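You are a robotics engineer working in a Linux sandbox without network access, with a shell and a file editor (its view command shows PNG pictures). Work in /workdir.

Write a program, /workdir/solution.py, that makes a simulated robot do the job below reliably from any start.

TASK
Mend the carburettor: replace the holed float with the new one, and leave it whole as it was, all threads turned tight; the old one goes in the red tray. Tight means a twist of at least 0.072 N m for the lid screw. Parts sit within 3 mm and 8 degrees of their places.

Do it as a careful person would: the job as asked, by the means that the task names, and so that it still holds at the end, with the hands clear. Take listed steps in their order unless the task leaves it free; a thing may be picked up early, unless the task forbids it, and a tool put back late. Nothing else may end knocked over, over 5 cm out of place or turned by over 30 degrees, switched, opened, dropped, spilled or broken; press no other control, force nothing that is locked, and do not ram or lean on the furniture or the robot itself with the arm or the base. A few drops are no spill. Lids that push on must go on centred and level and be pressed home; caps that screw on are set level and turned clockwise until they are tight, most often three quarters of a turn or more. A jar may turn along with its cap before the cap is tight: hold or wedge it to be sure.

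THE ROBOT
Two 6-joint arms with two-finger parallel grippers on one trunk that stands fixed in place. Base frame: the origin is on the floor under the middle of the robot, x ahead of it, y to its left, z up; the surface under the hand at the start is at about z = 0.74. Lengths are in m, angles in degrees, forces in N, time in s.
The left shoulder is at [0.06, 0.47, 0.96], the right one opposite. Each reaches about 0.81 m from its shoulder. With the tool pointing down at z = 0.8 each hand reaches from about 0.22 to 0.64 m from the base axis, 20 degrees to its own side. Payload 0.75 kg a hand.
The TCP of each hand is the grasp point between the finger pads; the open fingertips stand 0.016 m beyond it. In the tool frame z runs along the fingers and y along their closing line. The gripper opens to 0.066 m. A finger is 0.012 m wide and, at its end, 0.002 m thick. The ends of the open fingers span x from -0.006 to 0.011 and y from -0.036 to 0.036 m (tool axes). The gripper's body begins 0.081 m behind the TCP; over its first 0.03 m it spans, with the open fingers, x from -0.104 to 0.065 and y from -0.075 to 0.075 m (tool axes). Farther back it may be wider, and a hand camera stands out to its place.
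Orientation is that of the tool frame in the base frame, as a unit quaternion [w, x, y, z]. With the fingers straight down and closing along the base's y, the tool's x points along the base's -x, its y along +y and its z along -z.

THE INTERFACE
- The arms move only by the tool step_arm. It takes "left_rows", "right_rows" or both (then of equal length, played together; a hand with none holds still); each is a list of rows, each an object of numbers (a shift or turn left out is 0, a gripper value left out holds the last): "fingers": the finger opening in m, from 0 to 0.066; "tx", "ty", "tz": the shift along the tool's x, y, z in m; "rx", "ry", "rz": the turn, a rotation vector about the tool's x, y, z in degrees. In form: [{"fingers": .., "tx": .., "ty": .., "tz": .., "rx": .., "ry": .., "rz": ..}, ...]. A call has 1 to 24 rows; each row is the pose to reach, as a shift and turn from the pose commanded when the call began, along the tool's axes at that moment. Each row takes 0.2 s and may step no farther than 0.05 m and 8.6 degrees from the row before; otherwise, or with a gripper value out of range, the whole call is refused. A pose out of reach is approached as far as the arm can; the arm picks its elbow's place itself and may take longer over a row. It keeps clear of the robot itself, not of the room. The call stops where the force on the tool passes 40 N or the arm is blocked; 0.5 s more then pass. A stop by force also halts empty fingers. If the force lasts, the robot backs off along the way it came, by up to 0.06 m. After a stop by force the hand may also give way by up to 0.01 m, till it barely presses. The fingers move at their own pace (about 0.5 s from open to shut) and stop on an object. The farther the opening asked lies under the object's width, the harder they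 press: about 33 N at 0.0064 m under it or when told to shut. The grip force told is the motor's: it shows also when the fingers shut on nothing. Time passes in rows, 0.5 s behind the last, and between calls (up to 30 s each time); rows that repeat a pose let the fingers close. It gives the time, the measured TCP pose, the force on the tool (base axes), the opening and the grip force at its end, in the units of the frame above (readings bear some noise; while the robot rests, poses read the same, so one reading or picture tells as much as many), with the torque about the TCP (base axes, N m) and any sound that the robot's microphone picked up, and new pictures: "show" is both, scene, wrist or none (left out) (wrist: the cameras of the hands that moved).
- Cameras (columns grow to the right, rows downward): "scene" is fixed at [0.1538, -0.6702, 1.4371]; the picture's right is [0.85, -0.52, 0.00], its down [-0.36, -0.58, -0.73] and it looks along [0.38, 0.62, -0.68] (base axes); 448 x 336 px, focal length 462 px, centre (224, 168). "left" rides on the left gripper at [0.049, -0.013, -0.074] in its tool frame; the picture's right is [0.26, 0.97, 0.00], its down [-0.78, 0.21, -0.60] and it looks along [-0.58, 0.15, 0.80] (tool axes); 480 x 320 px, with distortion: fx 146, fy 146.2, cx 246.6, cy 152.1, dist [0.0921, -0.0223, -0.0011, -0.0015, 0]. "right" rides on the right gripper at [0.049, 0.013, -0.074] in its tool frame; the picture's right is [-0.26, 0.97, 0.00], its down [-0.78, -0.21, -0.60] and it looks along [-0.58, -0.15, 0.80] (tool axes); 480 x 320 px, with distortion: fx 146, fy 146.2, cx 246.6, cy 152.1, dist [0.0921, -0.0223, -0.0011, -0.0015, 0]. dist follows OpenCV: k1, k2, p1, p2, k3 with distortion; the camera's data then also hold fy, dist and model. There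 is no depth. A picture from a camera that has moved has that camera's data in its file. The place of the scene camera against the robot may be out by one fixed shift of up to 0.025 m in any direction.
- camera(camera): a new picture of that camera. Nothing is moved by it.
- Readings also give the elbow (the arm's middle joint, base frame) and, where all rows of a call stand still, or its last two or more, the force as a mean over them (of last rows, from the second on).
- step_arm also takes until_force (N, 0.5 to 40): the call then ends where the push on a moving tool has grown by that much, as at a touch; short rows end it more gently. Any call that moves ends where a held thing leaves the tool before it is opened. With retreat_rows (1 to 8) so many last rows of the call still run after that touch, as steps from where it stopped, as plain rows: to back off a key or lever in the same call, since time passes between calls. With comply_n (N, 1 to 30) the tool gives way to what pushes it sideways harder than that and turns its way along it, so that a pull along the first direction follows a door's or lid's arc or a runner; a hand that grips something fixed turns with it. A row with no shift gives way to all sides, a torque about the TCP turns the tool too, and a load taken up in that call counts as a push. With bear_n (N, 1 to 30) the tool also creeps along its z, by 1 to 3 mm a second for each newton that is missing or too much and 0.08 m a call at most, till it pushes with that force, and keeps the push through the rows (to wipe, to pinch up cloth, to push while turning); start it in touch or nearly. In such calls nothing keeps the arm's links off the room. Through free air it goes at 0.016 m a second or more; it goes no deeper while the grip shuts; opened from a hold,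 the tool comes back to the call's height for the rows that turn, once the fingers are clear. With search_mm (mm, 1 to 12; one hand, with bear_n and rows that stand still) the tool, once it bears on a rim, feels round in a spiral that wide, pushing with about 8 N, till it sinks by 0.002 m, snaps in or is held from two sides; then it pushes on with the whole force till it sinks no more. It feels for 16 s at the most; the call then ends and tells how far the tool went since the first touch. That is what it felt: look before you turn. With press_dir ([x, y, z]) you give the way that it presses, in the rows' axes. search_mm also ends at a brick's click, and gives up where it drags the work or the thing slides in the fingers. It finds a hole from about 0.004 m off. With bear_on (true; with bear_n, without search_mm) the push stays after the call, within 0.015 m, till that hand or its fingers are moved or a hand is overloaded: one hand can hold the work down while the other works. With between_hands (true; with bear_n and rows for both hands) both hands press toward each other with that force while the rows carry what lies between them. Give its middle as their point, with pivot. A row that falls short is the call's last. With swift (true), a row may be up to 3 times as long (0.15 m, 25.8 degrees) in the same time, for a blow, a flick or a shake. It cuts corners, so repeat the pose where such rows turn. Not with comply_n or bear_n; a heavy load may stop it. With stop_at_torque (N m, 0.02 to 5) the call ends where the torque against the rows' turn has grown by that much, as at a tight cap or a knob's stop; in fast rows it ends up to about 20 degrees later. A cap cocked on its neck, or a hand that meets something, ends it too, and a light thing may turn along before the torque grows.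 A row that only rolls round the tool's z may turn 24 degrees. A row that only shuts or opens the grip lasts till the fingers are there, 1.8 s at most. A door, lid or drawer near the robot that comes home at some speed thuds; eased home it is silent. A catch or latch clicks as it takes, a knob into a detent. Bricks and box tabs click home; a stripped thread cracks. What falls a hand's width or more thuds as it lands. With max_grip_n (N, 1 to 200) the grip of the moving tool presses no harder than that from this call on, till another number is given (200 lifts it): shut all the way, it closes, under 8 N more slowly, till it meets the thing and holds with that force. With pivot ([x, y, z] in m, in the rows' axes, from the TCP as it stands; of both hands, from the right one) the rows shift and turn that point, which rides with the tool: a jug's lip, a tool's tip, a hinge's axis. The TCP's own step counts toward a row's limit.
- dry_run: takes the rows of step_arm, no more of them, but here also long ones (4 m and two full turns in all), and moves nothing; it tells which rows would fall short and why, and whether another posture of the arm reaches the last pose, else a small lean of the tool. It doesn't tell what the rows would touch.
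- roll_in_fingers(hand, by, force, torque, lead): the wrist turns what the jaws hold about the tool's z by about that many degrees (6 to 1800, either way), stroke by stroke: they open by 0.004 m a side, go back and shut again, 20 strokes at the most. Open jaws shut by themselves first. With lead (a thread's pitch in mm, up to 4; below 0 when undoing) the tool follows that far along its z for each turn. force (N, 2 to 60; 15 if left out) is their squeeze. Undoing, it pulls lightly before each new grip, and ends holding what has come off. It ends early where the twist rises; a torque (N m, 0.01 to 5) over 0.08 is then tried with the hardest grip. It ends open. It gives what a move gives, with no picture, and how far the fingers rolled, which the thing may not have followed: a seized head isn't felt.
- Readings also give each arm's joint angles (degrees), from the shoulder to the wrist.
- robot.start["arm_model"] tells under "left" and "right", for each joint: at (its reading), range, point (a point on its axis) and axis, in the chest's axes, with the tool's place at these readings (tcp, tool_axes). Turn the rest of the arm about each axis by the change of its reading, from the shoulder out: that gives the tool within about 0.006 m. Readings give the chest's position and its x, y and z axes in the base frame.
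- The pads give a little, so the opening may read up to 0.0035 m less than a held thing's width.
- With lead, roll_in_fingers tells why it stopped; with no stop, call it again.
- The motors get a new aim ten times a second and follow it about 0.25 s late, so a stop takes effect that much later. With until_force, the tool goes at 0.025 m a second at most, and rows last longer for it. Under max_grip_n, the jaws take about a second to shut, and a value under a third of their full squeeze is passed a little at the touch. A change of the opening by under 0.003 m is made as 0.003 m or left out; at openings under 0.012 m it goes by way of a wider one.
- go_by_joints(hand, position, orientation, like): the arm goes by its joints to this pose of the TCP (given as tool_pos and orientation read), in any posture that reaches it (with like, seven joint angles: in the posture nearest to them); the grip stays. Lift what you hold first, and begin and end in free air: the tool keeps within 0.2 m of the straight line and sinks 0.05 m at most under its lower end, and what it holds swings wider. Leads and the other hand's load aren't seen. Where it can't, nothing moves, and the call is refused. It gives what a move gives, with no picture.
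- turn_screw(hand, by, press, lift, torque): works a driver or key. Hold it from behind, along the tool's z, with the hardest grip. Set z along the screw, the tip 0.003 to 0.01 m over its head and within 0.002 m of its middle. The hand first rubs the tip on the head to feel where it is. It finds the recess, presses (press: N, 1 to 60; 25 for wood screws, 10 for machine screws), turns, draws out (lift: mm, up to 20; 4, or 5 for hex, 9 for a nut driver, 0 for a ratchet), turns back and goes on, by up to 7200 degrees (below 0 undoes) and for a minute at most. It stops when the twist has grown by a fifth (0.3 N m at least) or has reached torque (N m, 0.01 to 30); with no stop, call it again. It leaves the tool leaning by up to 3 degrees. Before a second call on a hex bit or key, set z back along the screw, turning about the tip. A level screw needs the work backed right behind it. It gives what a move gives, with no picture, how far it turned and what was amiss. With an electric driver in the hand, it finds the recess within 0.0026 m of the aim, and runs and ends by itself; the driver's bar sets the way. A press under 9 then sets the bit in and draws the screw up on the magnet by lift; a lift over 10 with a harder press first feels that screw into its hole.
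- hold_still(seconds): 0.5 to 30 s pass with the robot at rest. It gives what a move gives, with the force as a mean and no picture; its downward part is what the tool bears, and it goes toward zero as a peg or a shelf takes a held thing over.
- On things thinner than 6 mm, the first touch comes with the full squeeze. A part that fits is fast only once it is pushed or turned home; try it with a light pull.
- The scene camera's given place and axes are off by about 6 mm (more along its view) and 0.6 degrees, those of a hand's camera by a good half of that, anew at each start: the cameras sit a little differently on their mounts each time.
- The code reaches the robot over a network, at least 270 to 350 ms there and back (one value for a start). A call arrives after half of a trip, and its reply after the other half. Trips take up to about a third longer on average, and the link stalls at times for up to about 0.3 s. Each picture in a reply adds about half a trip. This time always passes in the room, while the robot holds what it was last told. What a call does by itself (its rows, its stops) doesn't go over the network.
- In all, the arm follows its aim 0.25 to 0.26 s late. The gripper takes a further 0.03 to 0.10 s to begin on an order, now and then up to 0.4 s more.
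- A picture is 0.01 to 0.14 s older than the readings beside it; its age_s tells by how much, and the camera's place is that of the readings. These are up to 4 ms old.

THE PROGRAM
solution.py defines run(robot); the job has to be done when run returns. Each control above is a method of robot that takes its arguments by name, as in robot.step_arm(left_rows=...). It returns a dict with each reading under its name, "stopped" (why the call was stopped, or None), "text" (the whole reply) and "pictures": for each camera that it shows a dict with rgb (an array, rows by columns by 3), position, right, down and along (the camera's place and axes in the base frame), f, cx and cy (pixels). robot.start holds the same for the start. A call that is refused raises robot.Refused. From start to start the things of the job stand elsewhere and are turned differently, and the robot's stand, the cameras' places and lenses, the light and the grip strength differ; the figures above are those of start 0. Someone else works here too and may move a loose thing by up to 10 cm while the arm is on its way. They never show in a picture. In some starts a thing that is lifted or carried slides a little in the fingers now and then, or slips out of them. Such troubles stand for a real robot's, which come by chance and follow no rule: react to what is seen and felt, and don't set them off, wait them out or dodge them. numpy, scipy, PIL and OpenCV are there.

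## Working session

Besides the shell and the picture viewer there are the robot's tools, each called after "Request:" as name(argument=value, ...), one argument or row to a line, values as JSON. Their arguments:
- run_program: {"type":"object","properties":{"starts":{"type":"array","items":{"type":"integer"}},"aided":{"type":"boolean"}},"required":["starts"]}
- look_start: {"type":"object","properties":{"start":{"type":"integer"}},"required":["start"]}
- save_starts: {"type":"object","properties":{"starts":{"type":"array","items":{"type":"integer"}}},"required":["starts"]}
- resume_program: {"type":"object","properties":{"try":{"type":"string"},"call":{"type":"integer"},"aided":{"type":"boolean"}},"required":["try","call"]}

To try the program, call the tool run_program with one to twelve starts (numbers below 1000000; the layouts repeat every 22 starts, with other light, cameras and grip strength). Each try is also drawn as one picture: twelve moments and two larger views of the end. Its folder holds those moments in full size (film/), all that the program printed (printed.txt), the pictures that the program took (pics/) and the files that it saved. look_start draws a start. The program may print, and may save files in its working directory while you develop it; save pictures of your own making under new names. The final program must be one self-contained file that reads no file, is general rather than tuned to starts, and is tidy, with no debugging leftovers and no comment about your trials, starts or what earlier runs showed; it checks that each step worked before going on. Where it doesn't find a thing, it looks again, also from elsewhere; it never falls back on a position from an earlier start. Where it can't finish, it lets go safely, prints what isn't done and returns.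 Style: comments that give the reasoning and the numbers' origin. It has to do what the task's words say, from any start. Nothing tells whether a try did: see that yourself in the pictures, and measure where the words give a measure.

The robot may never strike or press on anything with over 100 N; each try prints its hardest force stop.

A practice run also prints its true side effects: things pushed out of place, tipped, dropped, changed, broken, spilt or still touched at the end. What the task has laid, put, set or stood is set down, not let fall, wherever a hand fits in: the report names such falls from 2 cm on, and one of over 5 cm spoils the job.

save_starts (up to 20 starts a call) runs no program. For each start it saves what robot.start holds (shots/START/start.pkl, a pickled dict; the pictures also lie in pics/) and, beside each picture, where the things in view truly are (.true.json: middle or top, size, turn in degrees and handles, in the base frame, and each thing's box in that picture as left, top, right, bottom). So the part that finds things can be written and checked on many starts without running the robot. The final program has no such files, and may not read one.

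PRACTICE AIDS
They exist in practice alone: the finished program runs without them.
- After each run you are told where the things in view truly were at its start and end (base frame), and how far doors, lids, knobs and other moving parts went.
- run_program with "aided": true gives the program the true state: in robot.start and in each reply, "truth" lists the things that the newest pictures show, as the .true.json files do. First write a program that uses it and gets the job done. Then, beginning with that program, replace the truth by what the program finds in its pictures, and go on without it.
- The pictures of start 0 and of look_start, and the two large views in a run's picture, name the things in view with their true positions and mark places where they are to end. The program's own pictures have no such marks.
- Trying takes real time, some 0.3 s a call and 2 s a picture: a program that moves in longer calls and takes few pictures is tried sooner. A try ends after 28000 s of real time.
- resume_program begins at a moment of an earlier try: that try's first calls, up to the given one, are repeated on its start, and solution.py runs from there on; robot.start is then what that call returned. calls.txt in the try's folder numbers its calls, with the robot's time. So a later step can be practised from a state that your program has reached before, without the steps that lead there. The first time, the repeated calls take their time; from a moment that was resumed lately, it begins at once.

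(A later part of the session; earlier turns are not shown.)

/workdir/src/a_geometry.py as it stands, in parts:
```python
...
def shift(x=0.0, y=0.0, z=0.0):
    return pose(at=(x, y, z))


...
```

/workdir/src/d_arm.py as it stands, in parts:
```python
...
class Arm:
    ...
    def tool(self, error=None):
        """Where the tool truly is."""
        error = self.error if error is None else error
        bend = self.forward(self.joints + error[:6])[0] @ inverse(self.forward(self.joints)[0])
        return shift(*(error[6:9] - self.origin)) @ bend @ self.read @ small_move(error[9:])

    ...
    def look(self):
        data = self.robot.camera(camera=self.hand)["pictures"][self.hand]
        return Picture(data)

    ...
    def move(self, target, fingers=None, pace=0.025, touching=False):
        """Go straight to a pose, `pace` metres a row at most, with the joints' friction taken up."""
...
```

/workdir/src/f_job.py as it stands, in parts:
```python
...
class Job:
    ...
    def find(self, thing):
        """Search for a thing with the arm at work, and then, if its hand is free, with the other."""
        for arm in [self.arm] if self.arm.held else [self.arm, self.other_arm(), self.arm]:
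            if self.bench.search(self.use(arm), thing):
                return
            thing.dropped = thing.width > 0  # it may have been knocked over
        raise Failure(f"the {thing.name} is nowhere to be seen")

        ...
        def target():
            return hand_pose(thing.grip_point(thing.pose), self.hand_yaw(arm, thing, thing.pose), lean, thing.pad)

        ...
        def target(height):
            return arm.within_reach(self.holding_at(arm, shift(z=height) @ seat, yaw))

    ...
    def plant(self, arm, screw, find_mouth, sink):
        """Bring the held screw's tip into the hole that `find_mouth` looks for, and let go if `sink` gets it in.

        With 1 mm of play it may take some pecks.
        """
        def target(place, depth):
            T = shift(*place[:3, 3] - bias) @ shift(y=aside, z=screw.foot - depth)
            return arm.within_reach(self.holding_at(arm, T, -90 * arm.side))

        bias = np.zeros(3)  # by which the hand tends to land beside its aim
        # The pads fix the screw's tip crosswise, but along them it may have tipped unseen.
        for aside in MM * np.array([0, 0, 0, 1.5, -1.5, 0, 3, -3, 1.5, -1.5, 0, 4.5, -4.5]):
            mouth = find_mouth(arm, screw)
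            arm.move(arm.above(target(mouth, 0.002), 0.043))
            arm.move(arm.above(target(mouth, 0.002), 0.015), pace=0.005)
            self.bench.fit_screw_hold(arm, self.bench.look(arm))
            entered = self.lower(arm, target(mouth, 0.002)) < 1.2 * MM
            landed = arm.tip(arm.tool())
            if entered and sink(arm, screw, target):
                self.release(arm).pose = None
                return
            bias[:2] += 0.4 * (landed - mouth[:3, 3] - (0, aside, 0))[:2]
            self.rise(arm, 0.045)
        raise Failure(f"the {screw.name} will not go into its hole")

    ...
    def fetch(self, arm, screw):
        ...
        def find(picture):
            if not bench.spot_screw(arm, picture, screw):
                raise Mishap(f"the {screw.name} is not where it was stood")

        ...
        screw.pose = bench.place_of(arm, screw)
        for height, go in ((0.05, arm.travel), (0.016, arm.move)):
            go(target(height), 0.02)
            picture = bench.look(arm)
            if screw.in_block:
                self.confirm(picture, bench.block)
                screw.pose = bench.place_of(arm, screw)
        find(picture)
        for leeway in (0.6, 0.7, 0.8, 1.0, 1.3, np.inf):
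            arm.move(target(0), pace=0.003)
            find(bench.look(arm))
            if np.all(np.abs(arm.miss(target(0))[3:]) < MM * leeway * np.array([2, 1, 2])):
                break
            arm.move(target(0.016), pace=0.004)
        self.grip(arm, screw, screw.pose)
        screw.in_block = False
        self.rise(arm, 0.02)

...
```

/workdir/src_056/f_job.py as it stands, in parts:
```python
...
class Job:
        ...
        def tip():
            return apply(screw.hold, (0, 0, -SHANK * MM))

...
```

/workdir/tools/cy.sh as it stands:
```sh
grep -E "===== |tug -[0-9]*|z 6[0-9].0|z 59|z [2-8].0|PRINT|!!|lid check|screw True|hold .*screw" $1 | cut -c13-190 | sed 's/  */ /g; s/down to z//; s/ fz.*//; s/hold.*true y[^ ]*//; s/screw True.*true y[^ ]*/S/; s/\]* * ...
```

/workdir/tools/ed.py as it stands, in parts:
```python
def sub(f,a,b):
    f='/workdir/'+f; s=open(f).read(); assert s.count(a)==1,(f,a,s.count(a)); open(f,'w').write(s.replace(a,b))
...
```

```bash
cd /workdir; bash tools/cy.sh runs/095_start90/log.txt | sed 's/ 1[0-9]\.[0-9] off[^|]*|//g; s/\( S t0|\)\+/ S|/g'
```

```text
 
 in 0| S| lid 0.7 | t5| 65 [-0.2 -0.2 0.6]| 61 [-0.1 0.3 2.2]| tug -10 True| 
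 out 0| 
 in 1| S| lid 1.3 | t4| 65 [-0.4 0.9 0. ]| 61 [0.2 0.1 1.7]| tug -10 True| 
 out 1| 
 in 2| S| lid -1.2 | t4| 65 [-0.1 -0.6 0.8]| 61 [ 0.9 -0.8 4.4]| 59 [ 1.1 -0.8 6.4]| tug -10 False| lid 2.8 | t3| 65 [-0.2 0.2 0.9]| 67 [-0.3 0.5 -2.5]| 61 [0.4 1. 2.5]| tug -10 True| 
 out 2| -2 [-2.8 1. 1.3]| 
 in 3| S| lid 1.7 | t4| 65 [-0.7 0.1 1.1]| 61 [ 0.3 -0.4 2.2]| tug -10 True| 
 out 3| 
 in 4| S| lid -0.3 | t4| 65 [-0.3 0.5 0.8]| 61 [0.2 0.4 2.3]| tug -10 True| 
 out 4| 
 in 5| S| lid -0.8 | t4| 65 [ 0.5 0.5 -0.1]| 61 [ 0.4 -0. 2. ]| tug -10 True| 
 out 5| 
 in 6| S| lid 0.4 | t4| 65 [-0.4 0.1 0.8]| 61 [0.1 0.5 2.1]| tug -10 True| 
 out 6| 
 in 7| S| lid 1.3 | t4| 65 [ 1.4 -1.2 1.1]| 67 [ 2.3 -0.8 -0.9]| 67 [ 3.4 -0.7 -0.9]| 67 [ 3. -0.5 -1.4]| 61 [ 2.1 -1.1 5. ]| 59 [ 3.9 -1.4 7. ]| tug -10 False| lid 12.6 | t5| 65 [0.1 0.4 1.4]| 67 [ 0.9 0.5 -1.7]| 61 [0.3 0.1 2.2]| tug -10 True| 
 out 7| -2 [-2.9 2.7 1.2]| 
 in 8| S| lid 0.0 | t3| 65 [1. 0. 0.7]| 61 [0.1 0.2 2. ]| tug -10 True| 
 out 8| 
 in 9| S| lid 0.0 | t7| 65 [ 0.6 -1.2 1.4]| 61 [ 2.7 -1.2 4.9]| 59 [ 2.5 -1.2 6.9]| tug -10 False| lid 7.9 | t5| 65 [-0.6 0.4 1.2]| 67 [-0.1 0.6 -1. ]| 61 [ 0.5 -0.2 2. ]| tug -10 True| 
 out 9| 
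 in 10| S| lid -0.6 | t4| 65 [ 0.1 -0.3 1.2]| 61 [ 0.6 -0.9 4.7]| 59 [ 0.4 -0.9 6.5]| tug -10 False| lid 1.7 | t4| 65 [-0.7 0.5 0.7]| 61 [ 0.3 -0.4 2. ]| tug -10 True| 
 out 10| 
 in 11| S| lid -1.2 | t4| 65 [-0. -0.5 0.7]| 61 [0. 0.3 2.1]| tug -10 True| 
 out 11| 
 in 12| S| lid -0.6 | t5| 65 [ 0.3 -1. 0.9]| 61 [0.2 0.1 1.9]| tug -10 True| 
 out 12| 
 in 13| S| lid -0.8 | t7| 65 [ 0.4 -0.1 1.4]| 61 [0.6 0.2 2.6]| PRINT Trying again: the right screw slipped out of the fingers.| 
 out 13|
```

```bash
cd /workdir; cat > /tmp/e.py <<'E'
from ed import *
J='src/f_job.py'
sub(J,'''        for leeway in (0.6, 0.7, 0.8, 1.0, 1.3, np.inf):
            arm.move(target(0), pace=0.003)
            find(bench.look(arm))
''','''        bias = np.zeros(3)  # by which the hand tends to land beside its aim
        for leeway in (0.6, 0.7, 0.8, 1.0, 1.3, np.inf):
            arm.move(shift(*-bias) @ target(0), pace=0.003)
            bias[:2] += 0.4 * (arm.tip(arm.tool()) - arm.tip(target(0)))[:2]
            find(bench.look(arm))
''')
sub(J,'''            arm.move(target(0.016), pace=0.004)
''','''            arm.move(shift(*-bias) @ target(0.016), pace=0.004)
''')
E
./py /tmp/e.py; python tools/mk.py
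```

```text
(no output)
```

Request:
run_program(
  starts=[122,113,100,110,112,114,115,116,119,121,123,124],
  aided=true,
)

```text
start 122: the program ran to its end; ended at 1433 s after 563 calls; force stops 0; side effects: none; picture: runs/096_start122/film.png
truly, at the start (base frame, m): new float middle [0.529, 0.043, 0.766], turned 55.0 degrees; float chamber lid middle [0.433, -0.09, 0.821], turned -90.0 degrees; lid screw middle [0.433, -0.059, 0.806], turned -90.0 degrees; lid screw middle [0.433, -0.121, 0.806], turned -90.0 degrees; red tray top [0.383, 0.063, 0.744], turned 168.0 degrees; cross screwdriver middle [0.321, -0.212, 0.755], turned 67.0 degrees; screw block middle [0.521, -0.232, 0.746], turned -67.0 degrees; red tray middle [0.383, 0.063, 0.751], turned -12.0 degrees; finned head middle [0.348, -0.45, 0.755], turned -90.0 degrees; new barrel middle [0.506, -0.465, 0.778], turned -90.0 degrees; carburettor leaflet middle [0.694, -0.087, 0.873], turned -87.0 degrees; brass washer middle [0.328, -0.56, 0.757], turned -90.0 degrees; new piston middle [0.433, -0.575, 0.762], turned -90.0 degrees; head nut middle [0.276, -0.56, 0.754], turned -90.0 degrees; black plug cap middle [0.518, -0.575, 0.761], turned -90.0 degrees; brass washer middle [0.328, -0.607, 0.757], turned -90.0 degrees
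truly, at the end (base frame, m): new float middle [0.433, -0.088, 0.795], turned 20.0 degrees; float chamber lid middle [0.433, -0.09, 0.821], turned -91.0 degrees; lid screw middle [0.433, -0.059, 0.806], turned 81.0 degrees; holed float middle [0.382, 0.07, 0.77], turned -77.0 degrees; red tray top [0.383, 0.063, 0.744], turned 168.0 degrees; finned head middle [0.348, -0.45, 0.755], turned -90.0 degrees; cross screwdriver middle [0.321, -0.212, 0.755], turned 67.0 degrees; head nut middle [0.276, -0.56, 0.754], turned -90.0 degrees; brass washer middle [0.328, -0.56, 0.757], turned -90.0 degrees; head nut middle [0.276, -0.607, 0.754], turned -90.0 degrees; brass washer middle [0.328, -0.607, 0.757], turned -90.0 degrees; new barrel middle [0.506, -0.465, 0.778], turned -90.0 degrees; head nut middle [0.276, -0.654, 0.754], turned -90.0 degrees; brass washer middle [0.328, -0.654, 0.757], turned -90.0 degrees; screw block middle [0.521, -0.235, 0.746], turned -67.0 degrees; small parts board middle [0.303, -0.685, 0.751], turned -90.0 degrees
559 DONE

start 113: the program ran to its end; ended at 1371 s after 592 calls; force stops 0; side effects: none; picture: runs/096_start113/film.png
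truly, at the start (base frame, m): new float middle [0.51, 0.106, 0.766], turned 136.0 degrees; float chamber lid middle [0.433, -0.04, 0.821], turned -90.0 degrees; red tray top [0.378, 0.084, 0.744], turned -126.0 degrees; cross screwdriver middle [0.326, -0.198, 0.755], turned 76.0 degrees; screw block middle [0.455, -0.192, 0.746], turned -90.0 degrees; red tray middle [0.378, 0.084, 0.751], turned 54.0 degrees; finned head middle [0.348, -0.4, 0.755], turned -90.0 degrees; new barrel middle [0.506, -0.415, 0.778], turned -90.0 degrees; carburettor leaflet middle [0.684, -0.105, 0.873], turned -89.0 degrees
truly, at the end (base frame, m): new float middle [0.434, -0.04, 0.795], turned 120.0 degrees; float chamber lid middle [0.433, -0.04, 0.821], turned -91.0 degrees; lid screw middle [0.433, -0.009, 0.806], turned -41.0 degrees; lid screw middle [0.433, -0.071, 0.806], turned -95.0 degrees; holed float middle [0.377, 0.086, 0.77], turned -78.0 degrees; red tray top [0.378, 0.084, 0.744], turned -126.0 degrees; finned head middle [0.348, -0.4, 0.755], turned -90.0 degrees; head nut middle [0.276, -0.51, 0.754], turned -90.0 degrees; brass washer middle [0.328, -0.51, 0.757], turned -90.0 degrees; head nut middle [0.276, -0.557, 0.754], turned -90.0 degrees; brass washer middle [0.328, -0.557, 0.757], turned -90.0 degrees; cross screwdriver middle [0.326, -0.198, 0.755], turned 76.0 degrees; new piston middle [0.433, -0.525, 0.762], turned -90.0 degrees; head nut middle [0.276, -0.604, 0.754], turned -90.0 degrees; brass washer middle [0.328, -0.604, 0.757], turned -90.0 degrees; new barrel middle [0.506, -0.415, 0.778], turned -90.0 degrees
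588 DONE

start 100: the program ran to its end; ended at 1774 s after 681 calls; force stops 0; side effects: none; picture: runs/096_start100/film.png
truly, at the start (base frame, m): new float middle [0.529, 0.043, 0.766], turned 55.0 degrees; float chamber lid middle [0.433, -0.09, 0.821], turned -90.0 degrees; lid screw middle [0.433, -0.121, 0.806], turned -90.0 degrees; red tray top [0.383, 0.063, 0.744], turned 168.0 degrees; red tray middle [0.383, 0.063, 0.751], turned -12.0 degrees; cross screwdriver middle [0.321, -0.212, 0.755], turned 67.0 degrees; screw block middle [0.521, -0.232, 0.746], turned -67.0 degrees; finned head middle [0.348, -0.45, 0.755], turned -90.0 degrees; new barrel middle [0.506, -0.465, 0.778], turned -90.0 degrees; carburettor leaflet middle [0.694, -0.087, 0.873], turned -87.0 degrees; brass washer middle [0.328, -0.56, 0.757], turned -90.0 degrees; head nut middle [0.276, -0.56, 0.754], turned -90.0 degrees; new piston middle [0.433, -0.575, 0.762], turned -90.0 degrees
truly, at the end (base frame, m): new float middle [0.434, -0.089, 0.795], turned 19.0 degrees; float chamber lid middle [0.433, -0.09, 0.821], turned -90.0 degrees; holed float middle [0.387, 0.069, 0.77], turned -76.0 degrees; red tray top [0.383, 0.063, 0.744], turned 168.0 degrees; finned head middle [0.348, -0.45, 0.755], turned -90.0 degrees; cross screwdriver middle [0.321, -0.212, 0.755], turned 67.0 degrees; head nut middle [0.276, -0.56, 0.754], turned -90.0 degrees; brass washer middle [0.328, -0.56, 0.757], turned -90.0 degrees; head nut middle [0.276, -0.607, 0.754], turned -90.0 degrees; brass washer middle [0.328, -0.607, 0.757], turned -90.0 degrees; new barrel middle [0.506, -0.465, 0.778], turned -90.0 degrees; new piston middle [0.433, -0.575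, 0.762], turned -90.0 degrees; head nut middle [0.276, -0.654, 0.754], turned -90.0 degrees; brass washer middle [0.328, -0.654, 0.757], turned -90.0 degrees; screw block middle [0.521, -0.233, 0.746], turned -69.0 degrees; small parts board middle [0.303, -0.685, 0.751], turned -90.0 degrees
677 DONE

start 110: the program ran to its end; ended at 1208 s after 506 calls; force stops 0; side effects: none; picture: runs/096_start110/film.png
truly, at the start (base frame, m): new float middle [0.333, -0.094, 0.766], turned -22.0 degrees; float chamber lid middle [0.433, -0.14, 0.821], turned -90.0 degrees; lid screw middle [0.433, -0.109, 0.806], turned -90.0 degrees; red tray top [0.479, 0.005, 0.744], turned -81.0 degrees; cross screwdriver middle [0.312, -0.281, 0.755], turned 67.0 degrees; screw block middle [0.494, -0.257, 0.746], turned -110.0 degrees; new barrel middle [0.506, -0.515, 0.778], turned -90.0 degrees; finned head middle [0.348, -0.5, 0.755], turned -90.0 degrees; red tray middle [0.479, 0.005, 0.751], turned 99.0 degrees; carburettor leaflet middle [0.652, -0.156, 0.873], turned -89.0 degrees; new piston middle [0.433, -0.625, 0.762], turned -90.0 degrees; brass washer middle [0.328, -0.61, 0.757], turned -90.0 degrees; black plug cap middle [0.518, -0.625, 0.761], turned -90.0 degrees; head nut middle [0.276, -0.61, 0.754], turned -90.0 degrees; brass washer middle [0.328, -0.657, 0.757], turned -90.0 degrees
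truly, at the end (base frame, m): new float middle [0.434, -0.14, 0.795], turned -34.0 degrees; float chamber lid middle [0.433, -0.14, 0.821], turned -91.0 degrees; holed float middle [0.482, 0.005, 0.77], turned -83.0 degrees; red tray top [0.479, 0.005, 0.744], turned -81.0 degrees; cross screwdriver middle [0.312, -0.281, 0.755], turned 67.0 degrees; finned head middle [0.348, -0.5, 0.755], turned -90.0 degrees; head nut middle [0.276, -0.61, 0.754], turned -90.0 degrees; brass washer middle [0.328, -0.61, 0.757], turned -90.0 degrees; head nut middle [0.276, -0.657, 0.754], turned -90.0 degrees; new barrel middle [0.506, -0.515, 0.778], turned -90.0 degrees; brass washer middle [0.328, -0.657, 0.757], turned -90.0 degrees; screw block middle [0.492, -0.258, 0.746], turned -110.0 degrees; head nut middle [0.276, -0.704, 0.754], turned -90.0 degrees; brass washer middle [0.328, -0.704, 0.757], turned -90.0 degrees; small parts board middle [0.303, -0.735, 0.751], turned -90.0 degrees; head nut middle [0.276, -0.751, 0.754], turned -90.0 degrees
502 DONE

start 112: the program ran to its end; ended at 1306 s after 561 calls; force stops 0; side effects: none; picture: runs/096_start112/film.png
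truly, at the start (base frame, m): new float middle [0.559, 0.199, 0.766], turned 70.0 degrees; float chamber lid middle [0.483, 0.06, 0.821], turned -90.0 degrees; red tray top [0.344, 0.134, 0.744], turned 107.0 degrees; cross screwdriver middle [0.376, -0.065, 0.755], turned 58.0 degrees; finned head middle [0.398, -0.3, 0.755], turned -90.0 degrees; red tray middle [0.344, 0.134, 0.751], turned -73.0 degrees; new barrel middle [0.556, -0.315, 0.778], turned -90.0 degrees; brass washer middle [0.378, -0.41, 0.757], turned -90.0 degrees; head nut middle [0.326, -0.41, 0.754], turned -90.0 degrees; screw block middle [0.638, 0.016, 0.746], turned -97.0 degrees; new piston middle [0.483, -0.425, 0.762], turned -90.0 degrees; brass washer middle [0.378, -0.457, 0.757], turned -90.0 degrees; head nut middle [0.326, -0.457, 0.754], turned -90.0 degrees
truly, at the end (base frame, m): float chamber lid middle [0.483, 0.06, 0.821], turned -90.0 degrees; lid screw middle [0.483, 0.091, 0.81], turned -131.0 degrees; lid screw middle [0.483, 0.029, 0.806], turned -25.0 degrees; head nut middle [0.326, -0.41, 0.754], turned -90.0 degrees; head nut middle [0.326, -0.457, 0.754], turned -90.0 degrees; brass washer middle [0.378, -0.41, 0.757], turned -90.0 degrees; head nut middle [0.326, -0.504, 0.754], turned -90.0 degrees; finned head middle [0.398, -0.3, 0.755], turned -90.0 degrees; head nut middle [0.326, -0.551, 0.754], turned -90.0 degrees; small parts board middle [0.353, -0.535, 0.751], turned -90.0 degrees; new piston middle [0.483, -0.425, 0.762], turned -90.0 degrees; piston pin middle [0.326, -0.62, 0.756], turned 23.0 degrees; needle bearing middle [0.378, -0.599, 0.759], turned 90.0 degrees; red tray middle [0.344, 0.134, 0.751], turned -73.0 degrees; new spark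 plug middle [0.377, -0.657, 0.783], turned -90.0 degrees; new barrel middle [0.556, -0.315, 0.778], turned -90.0 degrees
310 !! None stopped in row 7 (left hand): the held thing left the tool; the commanded pose is now the measured one
310 Trying again: the left screw slipped out of the fingers.
556 FAILED Failure('the right screw does not go down its thread')

start 114: the program ran to its end; ended at 1296 s after 548 calls; force stops 0; side effects: none; picture: runs/096_start114/film.png
truly, at the start (base frame, m): new float middle [0.483, -0.065, 0.766], turned -107.0 degrees; float chamber lid middle [0.483, -0.19, 0.821], turned -90.0 degrees; red tray top [0.344, -0.039, 0.744], turned 70.0 degrees; red tray middle [0.344, -0.039, 0.751], turned -110.0 degrees; cross screwdriver middle [0.358, -0.304, 0.755], turned 51.0 degrees; screw block middle [0.547, -0.358, 0.746], turned -103.0 degrees; finned head middle [0.398, -0.55, 0.755], turned -90.0 degrees; new barrel middle [0.556, -0.565, 0.778], turned -90.0 degrees; carburettor leaflet middle [0.72, -0.249, 0.873], turned -94.0 degrees; brass washer middle [0.378, -0.66, 0.757], turned -90.0 degrees; head nut middle [0.326, -0.66, 0.754], turned -90.0 degrees; new piston middle [0.483, -0.675, 0.762], turned -90.0 degrees
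truly, at the end (base frame, m): new float middle [0.483, -0.192, 0.795], turned -116.0 degrees; float chamber lid middle [0.483, -0.19, 0.821], turned -91.0 degrees; holed float middle [0.347, -0.038, 0.77], turned -67.0 degrees; red tray top [0.344, -0.039, 0.744], turned 70.0 degrees; cross screwdriver middle [0.358, -0.304, 0.755], turned 51.0 degrees; finned head middle [0.398, -0.55, 0.755], turned -90.0 degrees; head nut middle [0.326, -0.66, 0.754], turned -90.0 degrees; screw block middle [0.547, -0.359, 0.746], turned -103.0 degrees; brass washer middle [0.378, -0.66, 0.757], turned -90.0 degrees; head nut middle [0.326, -0.707, 0.754], turned -90.0 degrees; new barrel middle [0.556, -0.565, 0.778], turned -90.0 degrees; brass washer middle [0.378, -0.707, 0.757], turned -90.0 degrees; red tray middle [0.344, -0.039, 0.751], turned -110.0 degrees
219 Trying again: the new float has been moved.
544 DONE

start 115: the program ran to its end; ended at 1571 s after 599 calls; force stops 0; side effects: none; picture: runs/096_start115/film.png
truly, at the start (base frame, m): new float middle [0.546, -0.057, 0.766], turned -163.0 degrees; float chamber lid middle [0.533, -0.19, 0.821], turned -90.0 degrees; red tray top [0.409, -0.036, 0.744], turned 84.0 degrees; cross screwdriver middle [0.428, -0.334, 0.755], turned 59.0 degrees; red tray middle [0.409, -0.036, 0.751], turned -96.0 degrees; screw block middle [0.572, -0.328, 0.746], turned -108.0 degrees; finned head middle [0.448, -0.55, 0.755], turned -90.0 degrees; new barrel middle [0.606, -0.565, 0.778], turned -90.0 degrees; carburettor leaflet middle [0.78, -0.244, 0.873], turned -109.0 degrees
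truly, at the end (base frame, m): new float middle [0.533, -0.19, 0.795], turned -173.0 degrees; float chamber lid middle [0.533, -0.19, 0.821], turned -91.0 degrees; holed float middle [0.408, -0.035, 0.77], turned -69.0 degrees; red tray top [0.409, -0.036, 0.744], turned 84.0 degrees; cross screwdriver middle [0.428, -0.334, 0.755], turned 59.0 degrees; head nut middle [0.376, -0.66, 0.754], turned -90.0 degrees; screw block middle [0.574, -0.328, 0.746], turned -110.0 degrees; head nut middle [0.376, -0.707, 0.754], turned -90.0 degrees
595 DONE

start 116: the program ran to its end; ended at 1313 s after 543 calls; force stops 0; side effects: none; picture: runs/096_start116/film.png
truly, at the start (base frame, m): new float middle [0.519, 0.017, 0.766], turned -140.0 degrees; float chamber lid middle [0.483, -0.19, 0.821], turned -90.0 degrees; red tray top [0.4, -0.051, 0.744], turned -120.0 degrees; cross screwdriver middle [0.337, -0.268, 0.755], turned 58.0 degrees; screw block middle [0.488, -0.352, 0.746], turned -100.0 degrees; finned head middle [0.398, -0.55, 0.755], turned -90.0 degrees; red tray middle [0.4, -0.051, 0.751], turned 60.0 degrees; new barrel middle [0.556, -0.565, 0.778], turned -90.0 degrees; brass washer middle [0.378, -0.66, 0.757], turned -90.0 degrees; head nut middle [0.326, -0.66, 0.754], turned -90.0 degrees; new piston middle [0.483, -0.675, 0.762], turned -90.0 degrees; carburettor leaflet middle [0.716, -0.191, 0.873], turned -81.0 degrees; brass washer middle [0.378, -0.707, 0.757], turned -90.0 degrees; head nut middle [0.326, -0.707, 0.754], turned -90.0 degrees
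truly, at the end (base frame, m): new float middle [0.482, -0.19, 0.795], turned -161.0 degrees; float chamber lid middle [0.483, -0.19, 0.821], turned -90.0 degrees; holed float middle [0.398, -0.053, 0.77], turned -73.0 degrees; red tray top [0.4, -0.051, 0.744], turned -120.0 degrees; cross screwdriver middle [0.337, -0.268, 0.755], turned 58.0 degrees; finned head middle [0.398, -0.55, 0.755], turned -90.0 degrees; screw block middle [0.487, -0.353, 0.746], turned -101.0 degrees; head nut middle [0.326, -0.66, 0.754], turned -90.0 degrees; brass washer middle [0.378, -0.66, 0.757], turned -90.0 degrees; head nut middle [0.326, -0.707, 0.754], turned -90.0 degrees; new barrel middle [0.556, -0.565, 0.778], turned -90.0 degrees; red tray middle [0.4, -0.051, 0.751], turned 60.0 degrees
539 DONE

start 119: the program ran to its end; ended at 1493 s after 633 calls; force stops 0; side effects: none; picture: runs/096_start119/film.png
truly, at the start (base frame, m): new float middle [0.572, -0.024, 0.766], turned 83.0 degrees; float chamber lid middle [0.533, -0.19, 0.821], turned -90.0 degrees; red tray top [0.475, -0.029, 0.744], turned -103.0 degrees; cross screwdriver middle [0.422, -0.289, 0.755], turned 73.0 degrees; screw block middle [0.607, -0.324, 0.746], turned -87.0 degrees; finned head middle [0.448, -0.55, 0.755], turned -90.0 degrees; red tray middle [0.475, -0.029, 0.751], turned 77.0 degrees; new barrel middle [0.606, -0.565, 0.778], turned -90.0 degrees
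truly, at the end (base frame, m): new float middle [0.534, -0.189, 0.795], turned 73.0 degrees; float chamber lid middle [0.533, -0.19, 0.821], turned -92.0 degrees; holed float middle [0.478, -0.024, 0.77], turned -74.0 degrees; red tray top [0.475, -0.029, 0.744], turned -103.0 degrees; cross screwdriver middle [0.422, -0.289, 0.755], turned 73.0 degrees; finned head middle [0.448, -0.55, 0.755], turned -90.0 degrees; head nut middle [0.376, -0.66, 0.754], turned -90.0 degrees; head nut middle [0.376, -0.707, 0.754], turned -90.0 degrees
286 Trying again: the lid was not where it had been.
629 DONE

start 121: the program ran to its end; ended at 1294 s after 544 calls; force stops 0; side effects: none; picture: runs/096_start121/film.png
truly, at the start (base frame, m): new float middle [0.317, -0.062, 0.766], turned -46.0 degrees; float chamber lid middle [0.433, -0.09, 0.821], turned -90.0 degrees; lid screw middle [0.433, -0.059, 0.806], turned -90.0 degrees; lid screw middle [0.433, -0.121, 0.806], turned -90.0 degrees; red tray top [0.417, 0.066, 0.744], turned 55.0 degrees; cross screwdriver middle [0.32, -0.229, 0.755], turned 58.0 degrees; screw block middle [0.453, -0.25, 0.746], turned -63.0 degrees; red tray middle [0.417, 0.066, 0.751], turned -125.0 degrees; finned head middle [0.348, -0.45, 0.755], turned -90.0 degrees; carburettor leaflet middle [0.697, -0.111, 0.873], turned -84.0 degrees; new barrel middle [0.506, -0.465, 0.778], turned -90.0 degrees; brass washer middle [0.328, -0.56, 0.757], turned -90.0 degrees
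truly, at the end (base frame, m): new float middle [0.433, -0.09, 0.795], turned -58.0 degrees; float chamber lid middle [0.433, -0.09, 0.821], turned -91.0 degrees; lid screw middle [0.433, -0.059, 0.806], turned -69.0 degrees; holed float middle [0.419, 0.065, 0.77], turned -78.0 degrees; red tray top [0.417, 0.066, 0.744], turned 55.0 degrees; finned head middle [0.348, -0.45, 0.755], turned -90.0 degrees; cross screwdriver middle [0.32, -0.229, 0.755], turned 58.0 degrees; head nut middle [0.276, -0.56, 0.754], turned -90.0 degrees; brass washer middle [0.328, -0.56, 0.757], turned -90.0 degrees; head nut middle [0.276, -0.607, 0.754], turned -90.0 degrees; brass washer middle [0.328, -0.607, 0.757], turned -90.0 degrees; new barrel middle [0.506, -0.465, 0.778], turned -90.0 degrees; screw block middle [0.453, -0.25, 0.746], turned -63.0 degrees; head nut middle [0.276, -0.654, 0.754], turned -90.0 degrees; brass washer middle [0.328, -0.654, 0.757], turned -90.0 degrees; small parts board middle [0.303, -0.685, 0.751], turned -90.0 degrees
540 DONE

start 123: the program ran to its end; ended at 1275 s after 528 calls; force stops 0; side effects: none; picture: runs/096_start123/film.png
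truly, at the start (base frame, m): new float middle [0.371, -0.114, 0.766], turned 22.0 degrees; float chamber lid middle [0.483, -0.14, 0.821], turned -90.0 degrees; lid screw middle [0.483, -0.171, 0.806], turned -90.0 degrees; red tray top [0.476, 0.03, 0.744], turned 91.0 degrees; red tray middle [0.476, 0.03, 0.751], turned -89.0 degrees; cross screwdriver middle [0.357, -0.294, 0.755], turned 60.0 degrees; screw block middle [0.504, -0.308, 0.746], turned -92.0 degrees; finned head middle [0.398, -0.5, 0.755], turned -90.0 degrees; new barrel middle [0.556, -0.515, 0.778], turned -90.0 degrees; carburettor leaflet middle [0.706, -0.132, 0.873], turned -85.0 degrees
truly, at the end (base frame, m): new float middle [0.484, -0.14, 0.795], turned 11.0 degrees; float chamber lid middle [0.483, -0.14, 0.821], turned -92.0 degrees; lid screw middle [0.483, -0.171, 0.806], turned -132.0 degrees; holed float middle [0.477, 0.031, 0.77], turned -80.0 degrees; red tray top [0.476, 0.03, 0.744], turned 91.0 degrees; cross screwdriver middle [0.357, -0.294, 0.755], turned 60.0 degrees; finned head middle [0.398, -0.5, 0.755], turned -90.0 degrees; head nut middle [0.326, -0.61, 0.754], turned -90.0 degrees; brass washer middle [0.378, -0.61, 0.757], turned -90.0 degrees; screw block middle [0.506, -0.308, 0.746], turned -94.0 degrees; head nut middle [0.326, -0.657, 0.754], turned -90.0 degrees; brass washer middle [0.378, -0.657, 0.757], turned -90.0 degrees; new barrel middle [0.556, -0.515, 0.778], turned -90.0 degrees; head nut middle [0.326, -0.704, 0.754], turned -90.0 degrees; brass washer middle [0.378, -0.704, 0.757], turned -90.0 degrees; small parts board middle [0.353, -0.735, 0.751], turned -90.0 degrees
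524 DONE

start 124: the program ran to its end; ended at 1554 s after 613 calls; force stops 0; side effects: none; picture: runs/096_start124/film.png
truly, at the start (base frame, m): new float middle [0.429, 0.112, 0.766], turned -40.0 degrees; float chamber lid middle [0.433, -0.09, 0.821], turned -90.0 degrees; lid screw middle [0.433, -0.059, 0.806], turned -90.0 degrees; lid screw middle [0.433, -0.121, 0.806], turned -90.0 degrees; red tray top [0.296, 0.039, 0.744], turned 89.0 degrees; red tray middle [0.296, 0.039, 0.751], turned -91.0 degrees; cross screwdriver middle [0.343, -0.249, 0.755], turned 83.0 degrees; screw block middle [0.445, -0.28, 0.746], turned -72.0 degrees; carburettor leaflet middle [0.644, -0.131, 0.873], turned -94.0 degrees; finned head middle [0.348, -0.45, 0.755], turned -90.0 degrees; new barrel middle [0.506, -0.465, 0.778], turned -90.0 degrees
truly, at the end (base frame, m): new float middle [0.434, -0.09, 0.795], turned -86.0 degrees; float chamber lid middle [0.433, -0.09, 0.821], turned -91.0 degrees; holed float middle [0.295, 0.04, 0.77], turned -70.0 degrees; red tray top [0.296, 0.039, 0.744], turned 89.0 degrees; finned head middle [0.348, -0.45, 0.755], turned -90.0 degrees; cross screwdriver middle [0.343, -0.249, 0.755], turned 83.0 degrees; head nut middle [0.276, -0.56, 0.754], turned -90.0 degrees; brass washer middle [0.328, -0.56, 0.757], turned -90.0 degrees; screw block middle [0.443, -0.279, 0.746], turned -72.0 degrees; head nut middle [0.276, -0.607, 0.754], turned -90.0 degrees; brass washer middle [0.328, -0.607, 0.757], turned -90.0 degrees; new barrel middle [0.506, -0.465, 0.778], turned -90.0 degrees; new piston middle [0.433, -0.575, 0.762], turned -90.0 degrees; head nut middle [0.276, -0.654, 0.754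], turned -90.0 degrees; brass washer middle [0.328, -0.654, 0.757], turned -90.0 degrees; small parts board middle [0.303, -0.685, 0.751], turned -90.0 degrees
609 DONE
```

```bash
cd /workdir && wc -l src/* && grep -n -i "lift" runs/096_start112/log.txt | head -50; ls runs/096_start112 | head -80
```

```text
    76 src/a_geometry.py
   324 src/b_vision.py
   176 src/c_models.py
   360 src/d_arm.py
   358 src/e_things.py
   680 src/f_job.py
  1974 total
33:  47     82  lift 1.6 expected 0.0 right screw est [  0.  -31.   67.9] y0 t0 ERR [ 0.  -0.   1.9] true y-90 t0
63: 107    234   lift 5.0 expected 3.5 right screw est [  0.  -31.   71.3] y0 t0 ERR [ 0.  -0.   1.3] true y-145 t0
83: 130    282  lift 0.2 expected 0.0 left screw est [ 0.  31.  66.5] y0 t0 ERR [0.  0.  0.5] true y-90 t0
90: 160    372  lift 2.0 expected 2.3 left screw est [ 0.  31.  68.3] y0 t0 ERR [0.  0.  0.3] true y-59 t0
108: 197    469  ===== 3 lift the lid off
199: 316    698  lift 3.8 expected 3.5 left screw est [ 0.  31.  70.1] y0 t0 ERR [0.  0.  0.1] true y-131 t0
228: 350    760  lift 5.2 expected 3.5 right screw est [  0.  -31.   71.5] y0 t0 ERR [ 0.  -0.   1.5] true y-27 t0
231: 354    766  lift 5.4 expected 3.5 right screw est [  0.  -31.   71.7] y0 t0 ERR [ 0.  -0.   1.7] true y-27 t0
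236: 395    875  lift 1.8 expected 0.4 right screw est [  0.  -31.   68.1] y0 t0 ERR [ 0.  -0.   1.1] true y171 t0
241: 418    934  lift 2.2 expected 0.3 right screw est [  0.  -31.   68.5] y0 t0 ERR [ 0.  -0.   2.5] true y-14 t0
246: 445   1004  lift 1.6 expected 0.3 right screw est [  0.  -31.   67.9] y0 t0 ERR [ 0.  -0.   1.9] true y-18 t0
252: 465   1055  lift 1.8 expected 0.4 right screw est [  0.  -31.   68.1] y0 t0 ERR [ 0.  -0.   2.1] true y-19 t0
258: 489   1117  lift 2.2 expected 0.3 right screw est [  0.  -31.   68.5] y0 t0 ERR [ 0.  -0.   2.5] true y-21 t0
264: 517   1189  lift 1.8 expected 0.3 right screw est [  0.  -31.   68.1] y0 t0 ERR [ 0.  -0.   2.1] true y-23 t0
270: 541   1250  lift 1.6 expected 0.3 right screw est [  0.  -31.   67.9] y0 t0 ERR [ 0.  -0.   1.9] true y-24 t0
calls.txt
cp00_0.st
cp01_26.st
cp02_124.st
cp03_197.st
cp04_216.st
cp05_237.st
cp06_261.st
cp07_284.st
cp08_316.st
cp09_350.st
drives.pkl
film
film.png
log.txt
p0004.png
p0006.png
p0008.png
p0009.png
p0011.png
p0013.png
p0015.png
p0015.st
p0017.png
p0017.st
p0020.png
p0020.st
p0022.png
p0022.st
p0024.png
p0024.st
p0026.png
p0026.st
p0030.png
p0032.png
p0034.png
p0035.png
p0037.png
p0037.st
p0039.png
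p0039.st
p0042.png
p0042.st
p0045.png
p0045.st
p0047.png
p0047.st
p0107.png
p0107.st
p0118.png
p0118.st
p0120.png
p0120.st
p0128.png
p0128.st
p0130.png
p0130.st
p0160.png
p0160.st
p0191.png
p0191.st
p0193.png
p0193.st
p0200.png
p0200.st
p0202.png
p0202.st
p0210.png
p0210.st
p0212.png
p0212.st
p0220.png
p0220.st
p0222.png
p0222.st
p0230.png
p0230.st
p0232.png
p0232.st
p0237.png
```

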